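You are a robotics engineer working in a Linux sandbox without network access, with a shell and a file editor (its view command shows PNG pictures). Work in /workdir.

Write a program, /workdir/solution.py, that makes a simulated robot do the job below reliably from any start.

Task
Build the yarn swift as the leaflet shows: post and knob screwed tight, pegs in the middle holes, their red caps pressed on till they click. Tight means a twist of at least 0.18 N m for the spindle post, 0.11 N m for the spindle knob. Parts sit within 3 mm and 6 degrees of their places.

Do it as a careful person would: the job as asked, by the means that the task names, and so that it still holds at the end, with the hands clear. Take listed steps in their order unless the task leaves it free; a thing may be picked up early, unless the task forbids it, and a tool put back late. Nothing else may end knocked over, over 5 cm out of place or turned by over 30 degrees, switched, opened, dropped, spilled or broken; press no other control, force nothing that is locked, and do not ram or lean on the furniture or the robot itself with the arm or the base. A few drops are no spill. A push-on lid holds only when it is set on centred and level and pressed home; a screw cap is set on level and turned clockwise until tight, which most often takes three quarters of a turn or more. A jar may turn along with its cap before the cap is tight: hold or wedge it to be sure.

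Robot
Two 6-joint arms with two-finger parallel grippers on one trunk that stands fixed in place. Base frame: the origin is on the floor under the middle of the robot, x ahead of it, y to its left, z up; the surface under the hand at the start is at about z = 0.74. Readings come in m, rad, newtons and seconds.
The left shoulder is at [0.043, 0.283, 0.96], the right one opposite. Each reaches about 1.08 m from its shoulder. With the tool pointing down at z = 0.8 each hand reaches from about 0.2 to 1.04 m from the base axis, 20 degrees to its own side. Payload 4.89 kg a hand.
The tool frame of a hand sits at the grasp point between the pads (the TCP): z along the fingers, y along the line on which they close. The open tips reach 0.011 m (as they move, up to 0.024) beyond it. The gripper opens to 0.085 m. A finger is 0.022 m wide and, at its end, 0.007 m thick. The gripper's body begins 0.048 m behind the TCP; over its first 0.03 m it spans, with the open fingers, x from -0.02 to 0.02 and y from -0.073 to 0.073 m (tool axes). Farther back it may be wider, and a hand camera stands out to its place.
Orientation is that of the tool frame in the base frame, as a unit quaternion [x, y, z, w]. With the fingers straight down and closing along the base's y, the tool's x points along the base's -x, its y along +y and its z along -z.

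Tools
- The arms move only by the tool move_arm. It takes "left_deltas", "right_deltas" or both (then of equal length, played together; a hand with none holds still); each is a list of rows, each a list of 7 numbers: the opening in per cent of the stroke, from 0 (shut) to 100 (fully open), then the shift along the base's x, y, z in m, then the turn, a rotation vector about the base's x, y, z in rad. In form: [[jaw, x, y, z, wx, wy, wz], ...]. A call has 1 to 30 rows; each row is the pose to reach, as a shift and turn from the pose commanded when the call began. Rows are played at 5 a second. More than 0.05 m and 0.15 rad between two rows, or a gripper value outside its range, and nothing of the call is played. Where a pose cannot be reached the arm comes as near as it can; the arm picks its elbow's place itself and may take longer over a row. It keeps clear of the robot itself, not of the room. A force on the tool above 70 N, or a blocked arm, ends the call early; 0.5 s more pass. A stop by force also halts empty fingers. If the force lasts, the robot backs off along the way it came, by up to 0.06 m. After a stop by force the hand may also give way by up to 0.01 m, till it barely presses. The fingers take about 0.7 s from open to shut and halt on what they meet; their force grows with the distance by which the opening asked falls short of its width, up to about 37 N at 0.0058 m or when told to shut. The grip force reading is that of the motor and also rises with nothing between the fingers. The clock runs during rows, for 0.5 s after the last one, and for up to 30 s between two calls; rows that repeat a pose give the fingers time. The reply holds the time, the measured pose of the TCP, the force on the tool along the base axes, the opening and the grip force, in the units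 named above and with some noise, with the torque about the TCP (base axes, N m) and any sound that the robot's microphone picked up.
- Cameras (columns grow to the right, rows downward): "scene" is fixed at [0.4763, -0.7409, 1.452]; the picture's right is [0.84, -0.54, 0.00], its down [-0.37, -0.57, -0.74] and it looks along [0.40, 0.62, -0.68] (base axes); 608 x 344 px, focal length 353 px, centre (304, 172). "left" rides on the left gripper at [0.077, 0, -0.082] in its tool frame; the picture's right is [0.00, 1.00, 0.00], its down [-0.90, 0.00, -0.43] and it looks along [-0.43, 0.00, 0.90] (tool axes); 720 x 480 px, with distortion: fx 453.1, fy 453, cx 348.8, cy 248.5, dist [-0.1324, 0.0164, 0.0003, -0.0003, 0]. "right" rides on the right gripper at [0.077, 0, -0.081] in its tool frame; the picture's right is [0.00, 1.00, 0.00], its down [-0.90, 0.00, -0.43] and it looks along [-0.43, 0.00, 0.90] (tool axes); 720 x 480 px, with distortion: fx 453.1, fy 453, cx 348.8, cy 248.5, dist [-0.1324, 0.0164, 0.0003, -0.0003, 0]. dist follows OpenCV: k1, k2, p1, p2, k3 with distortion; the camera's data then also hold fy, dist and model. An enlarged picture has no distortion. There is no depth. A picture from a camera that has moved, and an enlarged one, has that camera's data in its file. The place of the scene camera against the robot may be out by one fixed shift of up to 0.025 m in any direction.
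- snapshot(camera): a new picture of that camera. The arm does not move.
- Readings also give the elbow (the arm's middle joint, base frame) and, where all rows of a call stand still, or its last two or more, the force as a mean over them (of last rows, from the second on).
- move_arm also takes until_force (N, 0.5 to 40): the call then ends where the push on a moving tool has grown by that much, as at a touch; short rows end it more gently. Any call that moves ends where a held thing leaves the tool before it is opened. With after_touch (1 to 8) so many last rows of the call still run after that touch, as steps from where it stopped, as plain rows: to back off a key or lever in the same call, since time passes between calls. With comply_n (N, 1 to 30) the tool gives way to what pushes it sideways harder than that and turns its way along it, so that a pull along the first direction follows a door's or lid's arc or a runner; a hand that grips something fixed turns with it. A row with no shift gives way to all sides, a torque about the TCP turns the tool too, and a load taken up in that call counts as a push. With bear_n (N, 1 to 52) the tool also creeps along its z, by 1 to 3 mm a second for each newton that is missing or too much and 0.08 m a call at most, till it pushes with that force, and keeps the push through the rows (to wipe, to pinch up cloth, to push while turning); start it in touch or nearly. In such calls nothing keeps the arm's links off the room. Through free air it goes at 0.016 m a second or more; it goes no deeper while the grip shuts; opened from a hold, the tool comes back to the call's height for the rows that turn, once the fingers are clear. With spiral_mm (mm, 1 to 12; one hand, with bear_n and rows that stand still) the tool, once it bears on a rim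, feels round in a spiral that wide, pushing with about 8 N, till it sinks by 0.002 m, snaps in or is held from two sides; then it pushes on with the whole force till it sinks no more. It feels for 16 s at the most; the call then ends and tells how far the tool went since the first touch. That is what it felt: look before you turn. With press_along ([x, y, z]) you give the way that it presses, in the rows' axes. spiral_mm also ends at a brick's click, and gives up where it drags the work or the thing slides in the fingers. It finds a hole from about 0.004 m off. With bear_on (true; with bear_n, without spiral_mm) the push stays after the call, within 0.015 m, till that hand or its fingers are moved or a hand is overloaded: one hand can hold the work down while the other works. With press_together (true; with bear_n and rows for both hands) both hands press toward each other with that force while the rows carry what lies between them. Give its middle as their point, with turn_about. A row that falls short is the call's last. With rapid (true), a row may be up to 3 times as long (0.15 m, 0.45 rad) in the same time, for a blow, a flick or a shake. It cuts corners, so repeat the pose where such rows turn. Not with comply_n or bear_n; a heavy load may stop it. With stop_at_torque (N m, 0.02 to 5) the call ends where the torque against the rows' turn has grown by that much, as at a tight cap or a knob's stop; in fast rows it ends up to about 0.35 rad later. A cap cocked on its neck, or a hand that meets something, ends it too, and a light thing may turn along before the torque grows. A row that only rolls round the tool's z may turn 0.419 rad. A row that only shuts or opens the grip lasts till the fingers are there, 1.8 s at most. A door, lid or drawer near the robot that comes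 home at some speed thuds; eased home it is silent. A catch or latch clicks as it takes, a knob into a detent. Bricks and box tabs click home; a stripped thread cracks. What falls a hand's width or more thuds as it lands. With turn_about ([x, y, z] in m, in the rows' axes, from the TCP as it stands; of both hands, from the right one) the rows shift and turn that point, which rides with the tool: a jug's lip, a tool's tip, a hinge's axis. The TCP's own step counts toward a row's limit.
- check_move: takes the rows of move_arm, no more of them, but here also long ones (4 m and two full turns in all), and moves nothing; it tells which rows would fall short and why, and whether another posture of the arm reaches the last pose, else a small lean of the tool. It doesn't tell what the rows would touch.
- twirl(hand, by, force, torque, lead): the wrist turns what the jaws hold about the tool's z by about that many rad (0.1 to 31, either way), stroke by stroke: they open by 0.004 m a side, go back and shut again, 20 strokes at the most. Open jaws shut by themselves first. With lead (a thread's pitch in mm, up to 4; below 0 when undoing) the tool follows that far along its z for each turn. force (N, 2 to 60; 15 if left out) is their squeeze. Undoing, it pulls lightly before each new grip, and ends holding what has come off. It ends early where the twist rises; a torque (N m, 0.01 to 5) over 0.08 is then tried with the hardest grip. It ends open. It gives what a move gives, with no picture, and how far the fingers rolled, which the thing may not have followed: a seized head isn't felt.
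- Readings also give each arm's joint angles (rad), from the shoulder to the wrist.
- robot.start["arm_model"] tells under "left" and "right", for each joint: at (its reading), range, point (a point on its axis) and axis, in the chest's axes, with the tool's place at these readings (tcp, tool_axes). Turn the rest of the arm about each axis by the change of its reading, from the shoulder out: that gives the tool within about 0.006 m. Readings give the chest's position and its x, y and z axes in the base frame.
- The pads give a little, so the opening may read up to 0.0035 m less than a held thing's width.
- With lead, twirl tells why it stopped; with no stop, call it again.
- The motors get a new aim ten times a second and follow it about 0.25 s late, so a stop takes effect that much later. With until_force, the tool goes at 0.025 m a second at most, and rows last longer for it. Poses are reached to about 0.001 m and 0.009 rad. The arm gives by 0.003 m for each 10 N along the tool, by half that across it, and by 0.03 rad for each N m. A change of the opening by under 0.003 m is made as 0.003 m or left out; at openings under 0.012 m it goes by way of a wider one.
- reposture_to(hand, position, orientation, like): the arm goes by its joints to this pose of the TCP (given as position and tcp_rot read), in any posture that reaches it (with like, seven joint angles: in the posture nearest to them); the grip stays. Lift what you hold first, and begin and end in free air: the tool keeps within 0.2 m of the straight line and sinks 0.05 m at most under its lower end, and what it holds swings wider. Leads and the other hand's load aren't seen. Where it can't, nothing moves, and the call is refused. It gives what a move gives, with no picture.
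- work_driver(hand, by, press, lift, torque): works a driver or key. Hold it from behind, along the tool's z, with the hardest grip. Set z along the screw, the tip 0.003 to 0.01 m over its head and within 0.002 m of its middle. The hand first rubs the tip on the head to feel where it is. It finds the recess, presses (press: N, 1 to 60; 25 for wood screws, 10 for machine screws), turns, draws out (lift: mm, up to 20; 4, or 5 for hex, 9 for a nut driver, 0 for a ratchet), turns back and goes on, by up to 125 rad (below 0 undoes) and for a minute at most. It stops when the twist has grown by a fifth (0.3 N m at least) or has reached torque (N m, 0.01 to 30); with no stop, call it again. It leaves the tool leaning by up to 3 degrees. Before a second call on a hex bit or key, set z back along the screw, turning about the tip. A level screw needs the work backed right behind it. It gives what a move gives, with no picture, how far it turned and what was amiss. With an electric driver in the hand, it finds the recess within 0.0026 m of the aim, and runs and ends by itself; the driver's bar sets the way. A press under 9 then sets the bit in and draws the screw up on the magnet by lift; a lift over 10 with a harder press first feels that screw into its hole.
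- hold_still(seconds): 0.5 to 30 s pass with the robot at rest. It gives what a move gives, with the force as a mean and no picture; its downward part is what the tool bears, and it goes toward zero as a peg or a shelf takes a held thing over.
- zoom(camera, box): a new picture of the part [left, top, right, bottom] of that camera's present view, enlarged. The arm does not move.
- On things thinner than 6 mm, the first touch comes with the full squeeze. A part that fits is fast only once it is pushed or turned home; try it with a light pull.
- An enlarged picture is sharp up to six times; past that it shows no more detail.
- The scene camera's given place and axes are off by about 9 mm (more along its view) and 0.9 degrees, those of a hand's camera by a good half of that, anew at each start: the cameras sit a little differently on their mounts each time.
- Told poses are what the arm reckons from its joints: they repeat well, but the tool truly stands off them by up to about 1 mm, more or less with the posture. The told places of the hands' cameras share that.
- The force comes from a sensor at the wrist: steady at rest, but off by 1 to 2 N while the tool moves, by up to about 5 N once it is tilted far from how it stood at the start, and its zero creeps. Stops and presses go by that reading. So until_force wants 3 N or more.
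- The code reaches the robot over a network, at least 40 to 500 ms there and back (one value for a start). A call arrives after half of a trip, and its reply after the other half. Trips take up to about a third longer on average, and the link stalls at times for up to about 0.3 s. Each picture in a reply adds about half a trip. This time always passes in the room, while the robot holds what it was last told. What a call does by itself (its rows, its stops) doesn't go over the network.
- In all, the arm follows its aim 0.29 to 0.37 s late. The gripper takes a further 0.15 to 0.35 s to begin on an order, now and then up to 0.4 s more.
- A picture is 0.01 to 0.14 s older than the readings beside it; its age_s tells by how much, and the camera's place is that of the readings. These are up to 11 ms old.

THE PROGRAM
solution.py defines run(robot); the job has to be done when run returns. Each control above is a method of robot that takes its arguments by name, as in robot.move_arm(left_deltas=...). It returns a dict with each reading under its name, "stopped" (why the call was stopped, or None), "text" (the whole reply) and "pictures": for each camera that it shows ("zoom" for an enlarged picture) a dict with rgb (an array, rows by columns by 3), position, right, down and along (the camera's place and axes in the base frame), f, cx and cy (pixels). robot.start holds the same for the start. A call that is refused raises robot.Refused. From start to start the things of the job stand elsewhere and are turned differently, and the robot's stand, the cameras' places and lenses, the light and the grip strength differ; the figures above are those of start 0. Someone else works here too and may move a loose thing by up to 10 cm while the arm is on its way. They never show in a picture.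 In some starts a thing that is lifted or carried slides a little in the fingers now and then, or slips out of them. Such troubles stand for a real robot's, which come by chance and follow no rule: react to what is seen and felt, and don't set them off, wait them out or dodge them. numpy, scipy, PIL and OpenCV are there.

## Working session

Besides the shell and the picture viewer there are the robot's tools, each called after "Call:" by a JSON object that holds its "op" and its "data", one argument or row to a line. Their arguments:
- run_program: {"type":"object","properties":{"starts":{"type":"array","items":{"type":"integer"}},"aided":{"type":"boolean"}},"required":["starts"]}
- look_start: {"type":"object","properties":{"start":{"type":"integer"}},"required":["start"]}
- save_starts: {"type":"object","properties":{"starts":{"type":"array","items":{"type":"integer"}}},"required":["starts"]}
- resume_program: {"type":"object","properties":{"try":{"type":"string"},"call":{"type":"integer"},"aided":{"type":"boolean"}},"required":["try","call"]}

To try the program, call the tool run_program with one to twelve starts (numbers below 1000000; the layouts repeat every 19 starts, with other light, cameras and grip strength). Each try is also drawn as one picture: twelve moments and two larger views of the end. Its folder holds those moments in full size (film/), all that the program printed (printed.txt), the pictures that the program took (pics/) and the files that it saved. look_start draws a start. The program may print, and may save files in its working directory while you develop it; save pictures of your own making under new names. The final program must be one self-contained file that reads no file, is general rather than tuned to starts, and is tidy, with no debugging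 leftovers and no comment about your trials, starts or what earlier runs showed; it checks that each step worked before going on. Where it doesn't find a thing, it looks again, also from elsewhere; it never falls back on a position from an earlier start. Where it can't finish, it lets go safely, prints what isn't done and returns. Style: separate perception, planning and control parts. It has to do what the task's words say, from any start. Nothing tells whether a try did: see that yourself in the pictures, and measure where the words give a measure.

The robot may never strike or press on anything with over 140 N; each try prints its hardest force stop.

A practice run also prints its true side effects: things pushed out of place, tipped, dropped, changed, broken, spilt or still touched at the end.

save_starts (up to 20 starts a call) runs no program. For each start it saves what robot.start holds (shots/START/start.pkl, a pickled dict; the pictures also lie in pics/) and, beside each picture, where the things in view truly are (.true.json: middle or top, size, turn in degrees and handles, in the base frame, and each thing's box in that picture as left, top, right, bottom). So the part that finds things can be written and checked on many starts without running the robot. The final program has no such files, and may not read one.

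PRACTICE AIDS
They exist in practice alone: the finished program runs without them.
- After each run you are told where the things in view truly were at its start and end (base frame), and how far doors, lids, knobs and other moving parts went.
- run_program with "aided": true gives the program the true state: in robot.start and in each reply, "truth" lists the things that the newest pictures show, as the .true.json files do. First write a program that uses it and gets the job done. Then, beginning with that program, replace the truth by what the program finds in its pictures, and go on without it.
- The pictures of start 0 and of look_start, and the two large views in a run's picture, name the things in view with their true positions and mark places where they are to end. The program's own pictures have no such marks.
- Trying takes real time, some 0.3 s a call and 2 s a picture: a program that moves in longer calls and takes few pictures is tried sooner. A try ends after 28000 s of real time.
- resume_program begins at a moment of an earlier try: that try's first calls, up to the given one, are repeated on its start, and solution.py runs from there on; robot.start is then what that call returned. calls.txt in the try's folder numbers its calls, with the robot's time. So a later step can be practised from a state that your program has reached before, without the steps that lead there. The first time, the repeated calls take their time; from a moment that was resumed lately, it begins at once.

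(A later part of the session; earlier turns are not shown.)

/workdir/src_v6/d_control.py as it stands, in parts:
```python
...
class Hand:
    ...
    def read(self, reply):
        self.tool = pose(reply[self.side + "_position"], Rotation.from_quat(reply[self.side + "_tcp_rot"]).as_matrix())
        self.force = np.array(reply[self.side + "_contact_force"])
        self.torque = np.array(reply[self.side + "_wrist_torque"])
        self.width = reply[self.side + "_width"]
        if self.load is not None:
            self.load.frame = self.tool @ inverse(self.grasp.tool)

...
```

```bash
cd /workdir && cat exp/note.py exp/drops.py exp/force.py exp/go.py; cat dev/at.py
```

```text
import pickle, base64, traceback, time, zlib
np.set_printoptions(suppress=True,precision=2,linewidth=200)
class Spy:
    calls=0; t=0
    def __init__(self,robot): self._r=robot; self.start=robot.start; self.Refused=robot.Refused
    def __getattr__(self,name):
        f=getattr(self._r,name)
        def g(**k):
            r=f(**k); Spy.calls+=1; Spy.t=r.get('time_s',Spy.t)
            if r.get('heard'): note('  HEARD',name,r['heard'],[l for l in r['text'].split('\n') if 'snap' in l.lower()][:2] if 'snap' in r['heard'] else '')
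            if r.get('stopped') and not ({'until_force','bear_n'}&set(k)): note('  STOPPED',r['stopped'])
            return r
        return g
def note(*a):
    with open('log.txt','a') as f: print(Spy.calls,*[round(float(x),3) if isinstance(x,(float,np.floating)) else x for x in a],file=f)
def save_state(w):
    c=w.scene
    st=dict(calls=Spy.calls,parts=[(p.frame,p.state,p.origin) for p in c.parts],seats=[None if s.part is None else c.parts.index(s.part) for s in c.seats],fast=[s.fast for s in c.seats],
      leaf=None if c.leaflet is None else (c.leaflet.frame,c.leaflet.half),
      plain={k:v for k,v in vars(c).items() if isinstance(v,(np.ndarray,float,int,bool,str,type(None))) or k=='holder_seats'},
      hands={s:dict(mount=h.mount,aim=h.aim,opening=h.opening,aim_readings=h.aim_readings,first_tool=h.first_tool,
         first_picture={k:(v if k!='rgb' else np.zeros_like(v)) for k,v in h.first_picture.items()},
         load=None if h.load is None else c.parts.index(h.load),grasp=None if h.grasp is None else dict(vars(h.grasp))) for s,h in w.hands.items()})
    open(f'state_{Spy.calls}.z','wb').write(zlib.compress(pickle.dumps(st))); note('STATE',round(Spy.t))
def load_state(robot,blob):
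    st=pickle.loads(zlib.decompress(base64.b64decode(blob))); robot.start.setdefault('pictures',{})
    for s in st['hands']: robot.start['pictures'][s]=st['hands'][s]['first_picture']
    w=Builder(robot); c=w.scene; Spy.calls=st['calls']; vars(c).update(st['plain']); c.site=c.base if c.site is None else c.site
    for p,(f,s,o) in zip(c.parts,st['parts']): p.frame,p.state,p.origin=f,s,o
    for s,i in zip(c.seats,st['seats']): s.part=None if i is None else c.parts[i]
    for s,f in zip(c.seats,st.get('fast',[i is not None for i in st['seats']])): s.fast=f
    c.leaflet=None if st['leaf'] is None else Solid(*st['leaf'])
    for s,d in st['hands'].items():
        h=w.hands[s]; vars(h).update(d); h.load=None if d['load'] is None else c.parts[d['load']]; h.grasp=None if d['grasp'] is None else Grasp(**d['grasp'])
    return w
def begin(robot):
    robot=Spy(robot)
    if 'BLOBS' in globals(): return load_state(robot,BLOBS[min(BLOBS,key=lambda t:abs(t-robot.start['time_s']))])
    if 'BLOB' in globals(): return load_state(robot,BLOB)
    w=Builder(robot); w.first_look(); w.choose_site(); note('site',w.scene.base[:2,3],yaw_of(w.scene.base)); save_state(w); return w
IDS={(0.4992, 0.2551, 1.0432): 3, (0.6921, 0.3006, 1.0252): 8, (0.5437, 0.2438, 1.0471): 5, (0.5903, 0.2462, 1.0219): 17, (0.5943, 0.2752, 0.9908): 9, (0.5412, 0.1468, 0.9932): 2, (0.5416, 0.2444, 1.0048): 11, (0.5859, 0.2091, 1.0055): 13, (0.5386, 0.1538, 1.0029): 6, (0.5295, 0.1835, 0.9833): 14, (0.6062, 0.3241, 1.0221): 7, (0.5489, 0.2252, 0.9833): 0, (0.7186, 0.2938, 0.984): 10, (0.5495, 0.3877, 1.0318): 18, (0.578, 0.1692, 1.0576): 15, (0.5934, 0.2955, 1.0583): 12, (0.5848, 0.3085, 0.9825): 16, (0.59, 0.262, 1.0895): 4, (0.5793, 0.2382, 1.0303): 1}
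# practice only: open the fingers during a carry.  PLAN[start] = [(kind, n-th carry, share of the way or 'lean')]
_follow=Hand.follow; _count={}
def follow(self,stops):
    if self.load is not None:
        k=self.load.kind; _count[k]=_count.get(k,0)+1
        for kind,n,how in PLAN.get(IDS.get(tuple(self.link.robot.start['left_position'])),[]):
            if kind==k and n==_count[k]:
                note('INJECT',kind,how); keep=self.opening
                if how=='lean':
                    p=self.pads; a=self.load.frame[:3,0]
                    for s in (1,-1):
                        t=pose(p+UP*.02,turn(a,s*1.1))@shifted(self.aim,-p)
                        if self.arm.posture(t,.1) is not None: break
                    self.slide(t); self.opening=.085; self.play([self.aim]*4); self.opening=keep
                    self.slide(shifted(self.aim,UP*.05))
                elif isinstance(how,tuple):
                    W=Hand.shop; c=W.scene; r,a,z=how; d=heading(yaw_of(c.base)+a) if r>0 else 0
                    spots=[c.base[:3,3]+r*heading(yaw_of(c.base)+np.pi/4+i*np.pi/2+a) for i in range(4)] if r>0 else [c.one('rack').frame[:3,3]+(a,-r,0)]
                    p=min(spots,key=lambda p:np.linalg.norm(p-self.load.frame[:3,3])); p[2]=z
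                    _count[k]+=100; W.travel(self,shifted(self.aim,p-self.load.frame[:3,3])); _count[k]-=100
                    self.opening=keep+.018; self.play([self.aim]*4); self.set_jaws(keep)
                else:
                    way=stops[:1]+[q for a,b in zip(stops,stops[1:]) for q in self.arm.sweep(a,b,.02,.08)]; i=int(len(way)*how)
                    if i>18: self.play([self.arm.tool(q) for q in way[:i-18]])
                    tools=[self.arm.tool(q) for q in way[max(i-18,0):i+6]]; rows=self.rows(tools)
                    for r in rows[self.side+'_deltas'][-6:]: r[0]=min(100,r[0]+20)
                    self.arrive(self.link.call('move_arm',**rows),tools)
                    self.set_jaws(keep)
                self.play([self.aim]*4)
    return _follow(self,stops)
Hand.follow=follow
# practice only: forced tows, shoves and nudges.  FORCE[start] = [(action, kind of the open seat, seats of that kind still open, part kind)]
_init=Workshop.__init__
def init(self,robot): _init(self,robot); Hand.shop=self
Workshop.__init__=init
_next=Planner.next_move; _done=set(); _shove=[]
def next_move(self):
    c=self.scene; seats=[s for s in c.open_seats() if s.part is None]
    for job in FORCE.get(IDS.get(tuple(Hand.shop.link.robot.start['left_position'])),[]):
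        act,kind,n,what=job
        if job in _done or not seats or seats[0].kind!=kind or len(seats)>n: continue
        if act=='nudge':
            ps=[p for p in c.all_of(what) if p.state=='loose' and (what!='peg' or not stands(p))]
            if not ps: continue
            _done.add(job); m=self.nudge(ps[0])
        elif act=='home': _done.add(job); m=self.way_home()
        else:
            _done.add(job); m=next((self.tow(o) for o in self.offsets_aside((.06,)) if not self.in_the_way(o) and self.tow(o)),None)
            if m and act=='shove': _shove.append(1)
        note('FORCE',job,m is not None and (m.goal-m.part.frame)[:2,3])
        if m: return m
    return _next(self)
Planner.next_move=next_move
_drag=Builder.drag
def drag(self,hand,move):
    if not _shove: return _drag(self,hand,move)
    _shove.clear(); c=self.scene; keep=c.base,c.rotor; self.survey=lambda:None
    _drag(self,hand,move); del self.survey; self.park(hand); note('SHOVED to',c.base[:2,3]*1000); c.move_swift(*keep)
Builder.drag=drag
MOST_TROUBLES=6
def run(robot):
    try:
        w=begin(robot)
        try: w.build(); note('BUILT'); print('BUILT')
        except Trouble as e: note('GAVE UP',e)
        w.stand_clear()
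    except Exception: note('CRASH',traceback.format_exc()); print(traceback.format_exc()[-600:])
# at.py RUN FROM TO [scale]: pictures taken between two calls -> /tmp/a.png
import sys,glob; sys.path[:0]=['/workdir']
from tools import *
def pics(run,a,b):
    calls=[l.split() for l in open(f'/workdir/runs/{run}/calls.txt') if l[0].isdigit()]
    shots=[int(c[0]) for c in calls if c[3] in('zoom','snapshot')]
    f=[x for x in sorted(glob.glob(f'/workdir/runs/{run}/pics/*.png'),key=lambda x:int(x.split('/')[-1].split('_')[0])) if not x.split('/')[-1].startswith('000')]
    shots=shots[len(shots)-len(f):]
    return [(c,x) for c,x in zip(shots,f) if a<=c<=b]
if __name__=='__main__':
    out=[]
    for spec in sys.argv[1].split(','):
        run,a,b=spec.split(':'); out+=pics(run,int(a),int(b))
    print([c for c,x in out]); sc=float(sys.argv[2]) if len(sys.argv)>2 else .5
    montage([x for c,x in out],min(len(out),int(2/sc)),'/tmp/a.png',sc)
```

```bash
cd /workdir
cat > dev/pegstat.py <<'E'
import glob,re,sys
for run in sorted(glob.glob('/workdir/runs/04[7-9]_start*')+glob.glob('/workdir/runs/05*_start*')):
    try: L=open(run+'/log.txt').read().split('\n')
    except: continue
    n=0; i=0
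    blocks=[]; cur=None
    for l in L:
        if ' PICK ' in l:
            cur=[l] if 'PICK peg seat' in l else None
            if cur: blocks.append(cur)
        elif cur is not None: cur.append(l)
    for b in blocks:
        t='\n'.join(b)
        if 'lowered' not in t: continue
        n+=1
        side=b[0].split()[4]
        seat=re.findall(r'seat peg (\[.*?\])',t); low=re.findall(r'lowered (\[.*?\]) (\[.*?\])',t); ins=re.findall(r'inspect peg (\[.*?\]) ([\d.]+)',t)
        flag=' '.join(k for k in('thud','LEVEL','TROUBLE','SLID') if k in t)
        print(run.split('/')[-1],n,side[0],b[0].split()[0],seat[-1] if seat else '',low[-1],ins[1] if len(ins)>1 else '',flag)
E
python3 dev/pegstat.py | tr -s ' ' | cut -c1-170
```

```text
047_start10 1 r 434 [0.05 0.23 0.01] ('[ 0.26 -0.14 1.09]', '[0. 0.3 1.1]') ('[0.28 0.15 0. ]', '0.864') 
047_start10 2 r 474 [0.07 0.23 0.14] ('[ 0.05 -0.04 0.56]', '[ 0.4 -0.2 1.4]') ('[0.54 0.27 0. ]', '0.905') 
047_start10 3 r 502 [ 0.18 0.09 -0.38] ('[ 0.61 -0.57 0.79]', '[ 0.1 -0.1 1.7]') ('[ 0.81 -0.72 0. ]', '0.905') 
047_start10 4 r 529 [ 0.24 0.14 -0.08] ('[0.21 0.04 0.98]', '[ 0. -0.1 0.7]') ('[-0.16 0.24 0. ]', '0.881') 
047_start11 1 r 405 [-0.02 0.17 0.45] ('[-0.1 -0.02 0.95]', '[0.3 0.2 0. ]') ('[-0.08 0.12 0. ]', '0.878') 
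047_start11 2 r 431 [ 0.33 -0.04 -0.18] ('[ 0.14 -0.03 0.88]', '[-0.1 0.6 -0.2]') ('[-0.13 -0.09 0. ]', '0.895') 
047_start11 3 r 455 [-0. 0.09 0.47] ('[0.22 0.1 1.03]', '[0. 0.7 0. ]') ('[ 0.29 -0.15 0. ]', '0.953') 
047_start11 4 r 480 [0.06 0.15 0.71] ('[-0.21 -0.22 0.99]', '[0.3 0.5 0.1]') ('[ 0.63 -0.15 0. ]', '0.911') 
047_start12 1 r 414 [-0.01 0.32 -0.02] ('[0.44 0.19 0.62]', '[-1.2 -0.7 -0.3]') ('[0.26 0.62 0. ]', '0.922') 
047_start12 2 r 444 [0.08 0.11 0.39] ('[ 0.05 -0.06 0.71]', '[-0.3 -1.2 0. ]') ('[0.4 0.45 0. ]', '0.858') 
047_start12 3 r 467 [-0.03 0.24 0.41] ('[0.01 0.51 0.99]', '[-0.5 -0.3 0.2]') ('[0.03 0.65 0. ]', '0.927') 
047_start12 4 r 492 [-0.08 0.05 0.57] ('[ 0.84 -0.04 0.31]', '[-0.1 -1. -0.5]') ('[ 0.35 -0.32 0. ]', '0.944') 
047_start13 1 r 432 [0.15 0.21 0.33] ('[ 0.47 -0.33 0.57]', '[ 0.1 0.3 -0.7]') ('[ 0.78 -0.03 0. ]', '0.866') 
047_start13 2 r 457 [-0.15 -0.15 0.54] ('[ 0.4 -0.25 0.56]', '[ 0. 0.3 -0.7]') ('[ 0.64 -0.14 0. ]', '0.88') 
047_start13 3 r 481 [0.09 0.11 0.91] ('[-0.21 -0.29 0.29]', '[ 0. 0.3 -0.7]') ('[ 0.53 -0.16 0. ]', '0.913') 
047_start13 4 r 505 [0.16 0.24 0.05] ('[ 0.07 -0.47 0.25]', '[ 0.4 0.1 -0.5]') ('[-0.22 -0.17 0. ]', '0.84') 
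047_start14 1 r 419 [ 0.15 0.17 -0.04] ('[-0.33 0.18 4.65]', '[-0.5 0. -0.6]') ('[0.11 0.15 0. ]', '0.871') 
047_start14 2 r 444 [ 0.22 0.2 -0.59] ('[-0.06 0.21 0.98]', '[-0.6 0.2 0.3]') ('[-0.53 0.48 0. ]', '0.878') 
047_start14 3 r 468 [-0.08 0.3 0.86] ('[-0.35 0.15 0.94]', '[-0.3 0.2 0.1]') ('[-0.54 0.71 0. ]', '0.887') 
047_start14 4 r 491 [-0. 0.01 0.04] ('[0.18 0.29 0.76]', '[-0.5 0.3 0.6]') ('[0.43 0.18 0. ]', '0.938') 
047_start17 1 r 494 [-0.1 0.33 -0.1 ] ('[0.37 0.05 0.4 ]', '[ 1.8 -0.4 -0.1]') ('[-0.46 0.54 0. ]', '0.865') 
047_start17 2 r 518 [-0.05 0.14 0.8 ] ('[-0.12 0.48 0.6 ]', '[ 1.2 1. -0.1]') ('[-0.03 0.82 0. ]', '0.936') 
047_start17 3 r 542 [-0.17 0.13 1.28] ('[ 0.16 -0.11 -0.06]', '[1.6 0. 0.8]') ('[-0.21 0.19 0. ]', '0.955') 
047_start17 4 r 567 [-0.13 -0.02 0.77] ('[-0.04 0.26 1.04]', '[2.4 1.4 0.2]') ('[-0.39 0.4 0. ]', '0.962') 
047_start18 1 r 578 [-0.21 0.29 1.05] ('[-0.15 0.07 0.65]', '[-0.2 -0.2 0.8]') ('[-0.02 0.18 0. ]', '0.923') 
047_start18 2 r 608 [-0.05 0.23 0.35] ('[-0.29 -0.06 0.75]', '[-1.2 0.9 0.7]') ('[-0.85 0.16 0. ]', '0.886') 
047_start18 3 r 631 [-0.14 0.01 0.88] ('[-0.08 0.32 0.71]', '[-0.9 -0.4 0.4]') ('[0.29 0.03 0. ]', '0.89') 
047_start18 4 r 654 [-0.11 0.05 0.94] ('[ 0.38 -0.3 0.67]', '[-0.1 -0.7 0.5]') ('[ 0.35 -0.29 0. ]', '0.865') 
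047_start5 1 r 392 [-0.09 0.11 0.75] ('[0.5 0.66 0.16]', '[ 0. 0.7 -0.9]') ('[-0.05 0.59 0. ]', '0.886') 
047_start5 2 r 444 [0.09 0.16 0.86] ('[0.7 0.28 0.13]', '[-0.2 0.9 -0.5]') ('[0.9 0.24 0. ]', '0.89') 
047_start5 3 r 472 [0.22 0.19 0.45] ('[0.5 0.31 0.85]', '[ 0.8 0.5 -0.6]') ('[0.46 0.34 0. ]', '0.82') 
047_start5 4 r 497 [0.08 0.09 0.46] ('[0.02 0.09 0.54]', '[-0.6 0.4 -0.3]') ('[0.07 0.15 0. ]', '0.865') 
047_start6 1 r 466 [0.06 0.13 0.64] ('[-0.14 0.53 0.46]', '[-1.1 -0.7 1.3]') ('[0.56 0.83 0. ]', '0.899') 
047_start6 2 r 500 [ 0.21 0.11 -0.21] ('[0.01 0.75 0.41]', '[-0.5 -0.8 0.8]') ('[0.35 0.84 0. ]', '0.856') 
047_start6 3 r 557 [0.01 0.08 0.46] ('[-0.78 -0.23 0.54]', '[-0.5 -0.8 0.3]') ('[-0.27 0.04 0. ]', '0.932') 
047_start6 4 r 580 [-0.03 0.1 0.64] ('[0.2 0.25 0.56]', '[-0.8 -0.7 1.3]') ('[-0.31 0.36 0. ]', '0.846') 
047_start8 1 r 396 [ 0.19 0.02 -0.14] ('[0.57 0.04 0.64]', '[ 0. -0.3 0.3]') ('[0.82 0.02 0. ]', '0.908') 
047_start8 2 r 423 [ 0.21 -0.22 0.87] ('[-0.01 -0.16 0.73]', '[ 0.1 -0.2 0.2]') ('[ 0.17 -0.58 0. ]', '0.922') 
047_start8 3 r 448 [ 0.02 -0.01 0.68] ('[-0.43 0.32 0.92]', '[ 0.3 -0.4 0. ]') ('[-0.6 0.19 0. ]', '0.84') 
047_start8 4 r 472 [-0.07 0.17 0.77] ('[ 0.04 -0.17 0.53]', '[ 0.2 -0.2 0.4]') ('[0.7 0.24 0. ]', '0.882') 
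047_start9 1 r 507 [-0.08 0.25 0.48] ('[0.46 0.36 0.43]', '[0.9 0.8 0.9]') ('[0.4 0.35 0. ]', '0.894') 
047_start9 2 r 535 [0.05 0.22 0.67] ('[0.21 0.53 0.43]', '[1.2 0.7 1. ]') ('[0.41 0.78 0. ]', '0.827') 
047_start9 3 r 562 [-0.12 0.27 0.63] ('[0.42 0.09 0.37]', '[0.9 0.6 0.3]') ('[0.32 0.38 0. ]', '0.922') 
047_start9 4 r 587 [-0.14 0.08 0.74] ('[0.42 0.08 0.5 ]', '[1. 0.5 1.2]') ('[0.24 0.33 0. ]', '0.934') 
048_start0 1 r 424 [-0.03 -0.18 0.79] ('[0.67 0. 0.51]', '[ 0. 0. -0.1]') ('[0.6 0.22 0. ]', '0.859') 
048_start0 2 r 449 [-0.01 0.19 0.79] ('[ 0.46 -0.09 3.81]', '[-0.6 0.3 0.3]') ('[-1.7 -1.93 0. ]', '0.848') 
048_start0 3 r 472 [0.07 0.08 1.1 ] ('[0.72 0.5 1.5 ]', '[-0.5 0.6 0.2]') ('[0.95 0.67 0. ]', '0.904') 
048_start0 4 r 496 [-0.11 0.05 1.06] ('[ 0.32 -0.18 0.74]', '[-0.6 0.5 0.6]') ('[0.7 0.12 0. ]', '0.887') 
048_start11 1 r 468 [-0.04 0.02 0.54] ('[-0.34 -0.16 0.26]', '[0.2 0. 0.3]') ('[0.44 0.08 0. ]', '0.889') 
048_start11 2 r 493 [ 0.22 0.11 -0.09] ('[0.23 0.47 0.49]', '[ 0. 0.4 -0.2]') ('[-0.05 0.53 0. ]', '0.833') 
048_start11 3 r 516 [0.15 0.11 0.62] ('[-0.38 -0.18 0.78]', '[0.4 1.2 0.3]') ('[0.81 0.4 0. ]', '0.884') 
048_start11 4 r 540 [-0.12 -0.01 0.57] ('[ 0.48 -0.14 0.93]', '[0.3 0.5 0.3]') ('[ 0.1 -0.2 0. ]', '0.89') 
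048_start14 1 r 468 [0.1 0.26 0.25] ('[0.37 0.19 0.25]', '[-1.1 -0.1 0.1]') ('[0.3 0.37 0. ]', '0.962') 
048_start14 2 r 493 [0.05 0.11 0.39] ('[0.26 0.08 0.71]', '[-0.8 0.1 0.8]') ('[0.44 0.11 0. ]', '0.838') 
048_start14 3 r 516 [0.13 0.08 0.5 ] ('[0.33 0.24 0.6 ]', '[-1. -0.1 0.5]') ('[0.34 0.47 0. ]', '0.952') 
048_start14 4 r 540 [-0.05 0.03 0.43] ('[ 0.31 -0.16 0.77]', '[-0.6 0.4 0.7]') ('[ 0.23 -0.32 0. ]', '0.907') 
048_start16 1 r 586 [0.09 0.21 0.57] ('[-0.01 0.42 0.34]', '[-0.7 -0.5 0.3]') ('[0.51 0.28 0. ]', '0.896') 
048_start16 2 r 611 [-0.01 0.19 0.65] ('[0.49 0.48 0.34]', '[-1.2 -0.2 0.2]') ('[0.13 0.27 0. ]', '0.826') 
048_start16 3 r 634 [-0.05 0.12 1.07] ('[ 0.54 -0.27 0.63]', '[-0.9 -0.3 0.1]') ('[ 0.75 -0.13 0. ]', '0.882') 
048_start16 4 r 658 [-0.06 0.14 0.81] ('[-0.09 -0.05 0.79]', '[-1.1 0.1 0.5]') ('[0.14 0.45 0. ]', '0.897') 
048_start2 1 r 420 [-0.01 0.16 0.58] ('[0.43 0.31 0.02]', '[ 0. 0.5 -0.5]') ('[0.2 0.09 0. ]', '0.836') 
048_start2 2 r 445 [ 0.04 0.34 -0.47] ('[ 0.01 -0.17 0.57]', '[-0.1 0.8 -0.1]') ('[ 0.5 -0.64 0. ]', '0.846') 
048_start2 3 r 500 [0.05 0.17 0.38] ('[0.5 0.12 0.42]', '[-0.3 0.6 0. ]') ('[0.83 0.01 0. ]', '0.907') TROUBLE
048_start4 1 r 487 [ 0.07 -0.02 0.53] ('[0.22 0.28 1.06]', '[-0.1 -0.8 -0.9]') ('[0.31 0.3 0. ]', '0.847') 
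048_start4 2 r 512 [-0.05 0.27 1.12] ('[ 0.49 -0.34 0.88]', '[-0.4 -1.7 -1.2]') ('[0.42 0.11 0. ]', '0.794') 
048_start4 3 r 535 [-0.05 0.07 0.57] ('[ 0.11 -0.34 0.43]', '[ 0.3 -1.2 -0.8]') ('[ 0.09 -0.35 0. ]', '0.866') 
048_start4 4 r 559 [-0.07 0.33 0.06] ('[-0.42 0.21 0.44]', '[-0.4 -1.2 0.3]') ('[-0.94 0.35 0. ]', '0.89') 
048_start7 1 r 484 [0.3 0.01 0.26] ('[ 0.33 -0.22 0.44]', '[-0.6 0.1 -0.1]') ('[0.22 0.14 0. ]', '0.892') 
048_start7 2 r 509 [-0.8 -1.2 0.87] ('[-0.18 0.03 0.23]', '[-0.3 -0.2 0.3]') ('[-0.78 -1.18 0. ]', '0.883') 
048_start7 3 r 532 [-0.27 0.31 1.11] ('[-0.24 0.13 0.09]', '[0.1 0. 0.5]') ('[0.32 0.25 0. ]', '0.856') 
048_start7 4 r 556 [-0.19 0.06 0.81] ('[0.31 0.3 1.02]', '[-0.5 -0.3 0.4]') ('[10.93 -3.3 0. ]', '0.88') TROUBLE
048_start7 5 l 619 [ 0.39 -0.1 -0.2 ] ('[0.05 0.67 0.53]', '[-3.6 0.3 1.9]') ('[ 1.56 -0.34 0. ]', '0.771') TROUBLE
049_start1 1 r 468 [-0.01 0.06 0.85] ('[-0. 0.15 0.75]', '[-0.1 0.2 -0.4]') ('[0.13 0.31 0. ]', '0.914') 
049_start1 2 r 493 [0.04 0.08 0.71] ('[ 0.43 -0.34 0.89]', '[ 0.6 0. -0.7]') ('[ 0.4 -0.52 0. ]', '0.797') 
049_start1 3 r 516 [-0.19 0.47 0.48] ('[-0.14 0.07 0.72]', '[ 1. 0.4 -0.6]') ('[-0.26 0.38 0. ]', '0.867') 
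049_start1 4 r 540 [0.08 0.42 1.05] ('[-0.13 0.4 1.16]', '[ 0.5 0.4 -0.6]') ('[-0.2 0.56 0. ]', '0.891') 
049_start15 1 r 501 [-0.15 0.15 0.71] ('[-0.27 -0.06 -0.01]', '[ 0. 0.4 -0.6]') ('[-0.33 0.1 0. ]', '0.887') 
049_start15 2 r 526 [0.05 0.03 0.94] ('[0.28 0.01 0.66]', '[ 0.5 0.7 -0.8]') ('[0.58 0.17 0. ]', '0.873') 
049_start15 3 r 549 [-0.16 0.43 -0.23] ('[-0.15 -0.01 0.53]', '[ 0.1 0.1 -0.3]') ('[-0.95 0.4 0. ]', '0.877') 
049_start15 4 r 573 [-0.01 0.15 0.59] ('[0.32 0.32 0.41]', '[ 0.5 -0.7 -0.5]') ('[0.44 0.58 0. ]', '0.873') 
049_start2 1 r 385 [-0. 0.2 0.39] ('[0.33 0.04 0.71]', '[-0.4 0.3 -0.4]') ('[0.33 0.21 0. ]', '0.866') 
049_start2 2 r 410 [-0.07 0.13 0.96] ('[0.3 0. 0.84]', '[ 0. 0.6 -0.4]') ('[-0.22 0.55 0. ]', '0.866') 
049_start2 3 r 487 [-0.13 0.41 -0.28] ('[0.39 0.35 0.68]', '[-0.3 0.4 -0.2]') ('[-0.28 0.4 0. ]', '0.814') 
049_start2 4 r 602 [-0.5 -1.5 0. ] ('[0.43 0.12 0.07]', '[1.2 0.4 0.3]') TROUBLE
049_start2 5 r 647 [-0.47 -0.05 0.4 ] ('[-0. 0.16 0.6 ]', '[ 1.2 0.6 -0.3]') ('[-0.58 0.15 0. ]', '0.97') 
049_start3 1 r 454 [0.05 0.1 0.15] ('[0.78 0.19 0.75]', '[-0.6 0. 0.3]') ('[0.39 0.36 0. ]', '0.853') 
049_start3 2 r 479 [0.08 0.19 0.7 ] ('[0.35 0.07 1.1 ]', '[-0.3 -0.1 0.1]') ('[0.49 0.43 0. ]', '0.893') 
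049_start3 3 r 502 [-0. 0.09 0.3 ] ('[-0.11 -0.53 0.7 ]', '[-0.6 -0.1 0.1]') ('[ 0.3 -0.41 0. ]', '0.902') 
049_start3 4 r 526 [ 0.12 0.23 -0.06] ('[0.46 0.07 1.26]', '[-0.8 0.1 0.2]') ('[0.68 0.9 0. ]', '0.963') thud TROUBLE
049_start3 5 r 610 [-2. -2.75 0. ] ('[ 0.52 -0.27 0. ]', '[2.3 0.9 2.1]') TROUBLE
049_start3 6 r 650 [-0.5 -0.25 0. ] ('[ 0.15 -0.2 -0.47]', '[2.2 0.8 1.8]') TROUBLE
049_start3 7 r 690 [-3. -3. 0.] ('[0.55 0.05 0.02]', '[2.4 0.9 1.6]') TROUBLE
049_start3 8 r 730 [-0.5 -0.5 0. ] ('[ 0.49 0.01 -0.26]', '[2. 0.8 1.8]') TROUBLE
049_start3 9 r 770 [-1.5 -2.5 0. ] ('[ 0.36 -0.2 0.21]', '[1.9 0.5 2. ]') TROUBLE
049_start4 1 r 561 [-0.02 0.11 0.95] ('[0.58 0.17 0.85]', '[-0.3 -1.4 -0.7]') ('[0.14 0.33 0. ]', '0.885') 
049_start4 2 r 584 [-0.23 -0.44 0.94] ('[-0.21 0.02 0.76]', '[-0.1 -1.6 -0.5]') ('[-0.41 -0.66 0. ]', '0.905') 
049_start4 3 r 607 [-0.09 0.09 1.03] ('[-0.01 -0.11 0.47]', '[-0.1 -1. -0.5]') ('[ 5.7 -4.71 0. ]', '0.883') thud TROUBLE
049_start4 4 r 652 [0.22 0.04 0.45] ('[-0.14 -0.35 0.75]', '[ 0.2 -1.6 -0.9]') ('[-0.05 -0.24 0. ]', '0.874') 
049_start5 1 r 441 [0.05 0.11 0.76] ('[ 0.3 -0.1 0.34]', '[ 0.1 0.5 -0.5]') ('[0.32 0.17 0. ]', '0.86') 
049_start5 2 r 475 [ 0.25 -0.25 0. ] ('[ 0.3 0.23 -0.1 ]', '[-0.2 0.8 0.1]') TROUBLE
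049_start5 3 r 514 [0.06 0.16 0.74] ('[ 0.76 -0.35 0.56]', '[-0.1 0.9 -1. ]') ('[-0.02 -0.23 0. ]', '0.878') 
049_start5 4 r 537 [-0.18 0.17 1.08] ('[ 0.36 -0.36 0.42]', '[-1.1 0.3 0. ]') ('[ 0.18 -0.01 0. ]', '0.905') 
049_start5 5 r 561 [-0.38 0.32 1.22] ('[0.33 0.3 1.08]', '[-0.5 0.4 0.3]') ('[0.03 0.72 0. ]', '0.891') 
049_start6 1 r 520 [0.12 0.15 0.39] ('[-0.29 0.15 0.71]', '[-1. -0.4 1.2]') ('[-0.47 0.54 0. ]', '0.971') 
049_start6 2 r 545 [-0.22 0.17 1.38] ('[-0.22 0.17 0.62]', '[-0.6 -0.4 0.3]') ('[-0.18 0.38 0. ]', '0.9') 
049_start6 3 r 568 [-0.05 0.12 0.85] ('[-0.4 -0.04 0.75]', '[-0.9 -1.1 0.6]') ('[-0.46 -0.12 0. ]', '0.888') 
049_start6 4 r 592 [-0.09 0.35 -0.08] ('[-0.38 -0.13 0.78]', '[0.1 0.1 1.5]') ('[-5.11 -3.6 0. ]', '0.901') thud LEVEL TROUBLE SLID
049_start7 1 r 411 [0.07 0.07 0.35] ('[0.17 0.04 0.95]', '[-0.5 -0.7 0.2]') ('[0.23 0.35 0. ]', '0.863') 
049_start7 2 r 490 [-0.12 0.23 0.97] ('[0.18 0.01 0.92]', '[-0.3 -0.2 0.1]') ('[0.59 0.65 0. ]', '0.921') 
049_start7 3 r 513 [-0.09 0.32 -0.07] ('[ 0.61 -0.11 0.47]', '[-0.3 -0.1 0.6]') ('[-0.18 0.15 0. ]', '0.924') 
049_start9 1 r 608 [ 0.15 0.16 -0.11] ('[0.44 0.01 1.01]', '[0.7 0.8 0.8]') ('[0.7 0.29 0. ]', '0.833') SLID
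049_start9 2 r 633 [0.15 0.35 0.17] ('[-0.44 -0.13 4.73]', '[0.3 0. 1.5]') ('[-3.71 -6.98 0. ]', '0.378') TROUBLE
049_start9 3 r 677 [ 0.07 0.4 -0.62] ('[-0.14 -0.29 0.82]', '[1.1 0.5 0.8]') ('[-0.79 0.28 0. ]', '0.817') LEVEL SLID
049_start9 4 r 702 [0.07 0.16 0.15] ('[ 0.27 -0.28 0.74]', '[0.8 0.3 1.3]') ('[ 0.42 -0.33 0. ]', '0.86') 
```

```bash
cd /workdir && sed -n 1,3p runs/049_start3/calls.txt | cut -c1-250; for p in "3 542 551" "4 622 631" "6 607 617" "9 647 656"; do set -- $p; echo "=== $1"; awk -v a=$2 -v b=$3 '$1>=a && $1<=b' runs/049_start$1/calls.txt | cut -c1-220; done; ls runs/049_start3 | head -20; grep -n "def lower" -A22 src_v5/d_control.py; grep -n "def insert" -A25 src_v5/e_job.py; grep -n "def let_go" -A8 src_v5/d_control.py; grep -n "LOWERING" src_v5/e_job.py -A1 | head; grep -n RELEASE_PLAY src/*.py src_v5/*.py | head -5
```

```text
1 2.9 s move_arm
2 6.0 s move_arm
3 6.1 s snapshot
=== 3
542 1156.3 s zoom
543 1158.0 s move_arm
544 1159.3 s move_arm
545 1162.4 s move_arm
546 1162.5 s zoom
547 1162.7 s zoom
548 1165.0 s move_arm
549 1166.9 s move_arm
550 1167.0 s zoom
551 1167.2 s zoom
=== 4
622 1334.9 s zoom
623 1336.7 s move_arm
624 1338.0 s move_arm
625 1341.2 s move_arm
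626 1341.3 s zoom
627 1341.4 s zoom
628 1343.0 s move_arm
629 1345.0 s move_arm
630 1345.1 s zoom
631 1345.2 s zoom
=== 6
607 1530.5 s zoom
608 1532.8 s move_arm
609 1534.4 s move_arm
610 1537.9 s move_arm
611 1538.3 s zoom
612 1539.2 s zoom
613 1541.8 s move_arm
614 1543.7 s move_arm
615 1546.0 s move_arm
616 1546.5 s zoom
617 1547.2 s zoom
=== 9
647 1416.6 s zoom
648 1418.4 s move_arm
649 1419.8 s move_arm
650 1422.8 s move_arm
651 1422.9 s zoom
652 1423.1 s zoom
653 1425.5 s move_arm
654 1427.5 s move_arm
655 1427.8 s zoom
656 1428.0 s zoom
calls.txt
film
film.png
log.txt
pics
printed.txt
solution.py
state_115.z
state_133.z
state_208.z
state_226.z
state_243.z
state_267.z
state_281.z
state_302.z
state_324.z
state_344.z
state_373.z
state_445.z
state_454.z
156:    def lower(self, goal, start, end):
157-        """Bring the load down from one height over a pose to another, or till it touches; tell the height reached."""
158-        self.slide(shifted(goal @ self.grasp.tool, UP * start))
159-        self.slide(shifted(goal @ self.grasp.tool, UP * end), 2 * MM, until_force=4)
160-        note(" lowered", (self.load.frame - goal)[:3, 3] * 1000, self.force, self.torque)
161-        return self.load.frame[2, 3] - goal[2, 3]
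162-
163-    def feel_for_hole(self, goal):
164-        """Circle with a light push till the load sinks; tell its height over a pose."""
165-        self.play([self.aim] * 5, bear_n=8, spiral_mm=3)
166-        note(" SPIRAL", (self.load.frame - goal)[:3, 3] * 1000, self.force, self.torque)
167-        return self.load.frame[2, 3] - goal[2, 3]
168-
169-    # The grip
170-
171-    def set_jaws(self, opening):
172-        self.opening = opening
173-        self.play([self.aim] * 2)
174-
175-    def grip(self, width):
176-        """Shut the fingers hard; tell whether they found this width."""
177-        self.set_jaws(width - SQUEEZE)
178-        return -4 * MM < self.width - width < 2 * MM
229:    def insert(self, hand, move):
230-        """Lower the load into its seat, looking again where it misses; give the pose that it has there."""
231-        seat = move.seat
232-        twin = pose(rotation=(inverse(self.scene.place_of(seat)) @ move.goal)[:3, :3])
233-        end, found = LOWERING.get(seat.kind, (-3 * MM, 3 * MM))
234-        for _ in range(3):
235-            goal = self.bring(hand, seat, twin)
236-            short = hand.lower(goal, seat.entry + 5 * MM, end)
237-            if seat.kind in ("peg", "cap"):
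238-                self.level_off(hand, shifted(goal, UP * end))
239-            else:
240-                for _ in range(2):
241-                    short = hand.feel_for_hole(goal) if short > found else short
242-                if short < seat.entry:
243-                    shift = (hand.load.frame - goal)[:3, 3] * (1, 1, 0)
244-                    self.scene.move_swift(shifted(self.scene.base, shift), shifted(self.scene.rotor, shift))
245-            if short < found:
246-                return goal
247-            hand.rise(seat.entry + 0.02 - short, 3 * MM)
248-        raise Trouble(f"the {seat.kind} does not go into its seat")
249-
250-    def screw_on(self, hand, seat):
251-        """Screw down the gripped part that sits on its thread."""
252-        try:
253-            hand.screw(seat.entry - 3 * MM, TWISTS[seat.kind])
254-        finally:
193:    def let_go(self, frame):
194-        """Leave the load at a pose and open the fingers."""
195-        part, self.load = self.load, None
196-        part.settle(frame)
197-        self.set_jaws(self.grasp.width + RELEASE_PLAY)
198-
199-    # Screwing
200-
201-    def roll_to(self, roll, step, **options):
15:LOWERING = {"post": (-3 * MM, 7.5 * MM), "knob": (-3 * MM, 7.5 * MM), "washer": (-3 * MM, 8 * MM),
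16-            "peg": (0.7 * MM, 8 * MM), "cap": (1.8 * MM, 5.5 * MM)}
--
233:        end, found = LOWERING.get(seat.kind, (-3 * MM, 3 * MM))
234-        for _ in range(3):
src/c_planning.py:256:RELEASE_PLAY = 9 * MM
src/c_planning.py:276:    return clearance(hand_spheres(round(grasp.width + RELEASE_PLAY, 3)), solids) > 3 * MM
src/c_planning.py:293:    for tilt, offset, lean, play in itertools.product(tilts, offsets, leans, (0.016, RELEASE_PLAY)):
src/c_planning.py:330:    for z, yaw, tilt, flip, play in itertools.product(heights, yaws, RIGHTING_TILTS, (1, -1), (0.02, RELEASE_PLAY)):
src/c_planning.py:497:        cost += descent_cost(arm, room, tool, grasp.width + RELEASE_PLAY, rise)
```

```bash
cd /workdir && python3 dev/at.py 049_start3:541:550,049_start4:621:630 0.4
```

```text
[541, 542, 546, 547, 550, 621, 622, 626, 627, 630]
```

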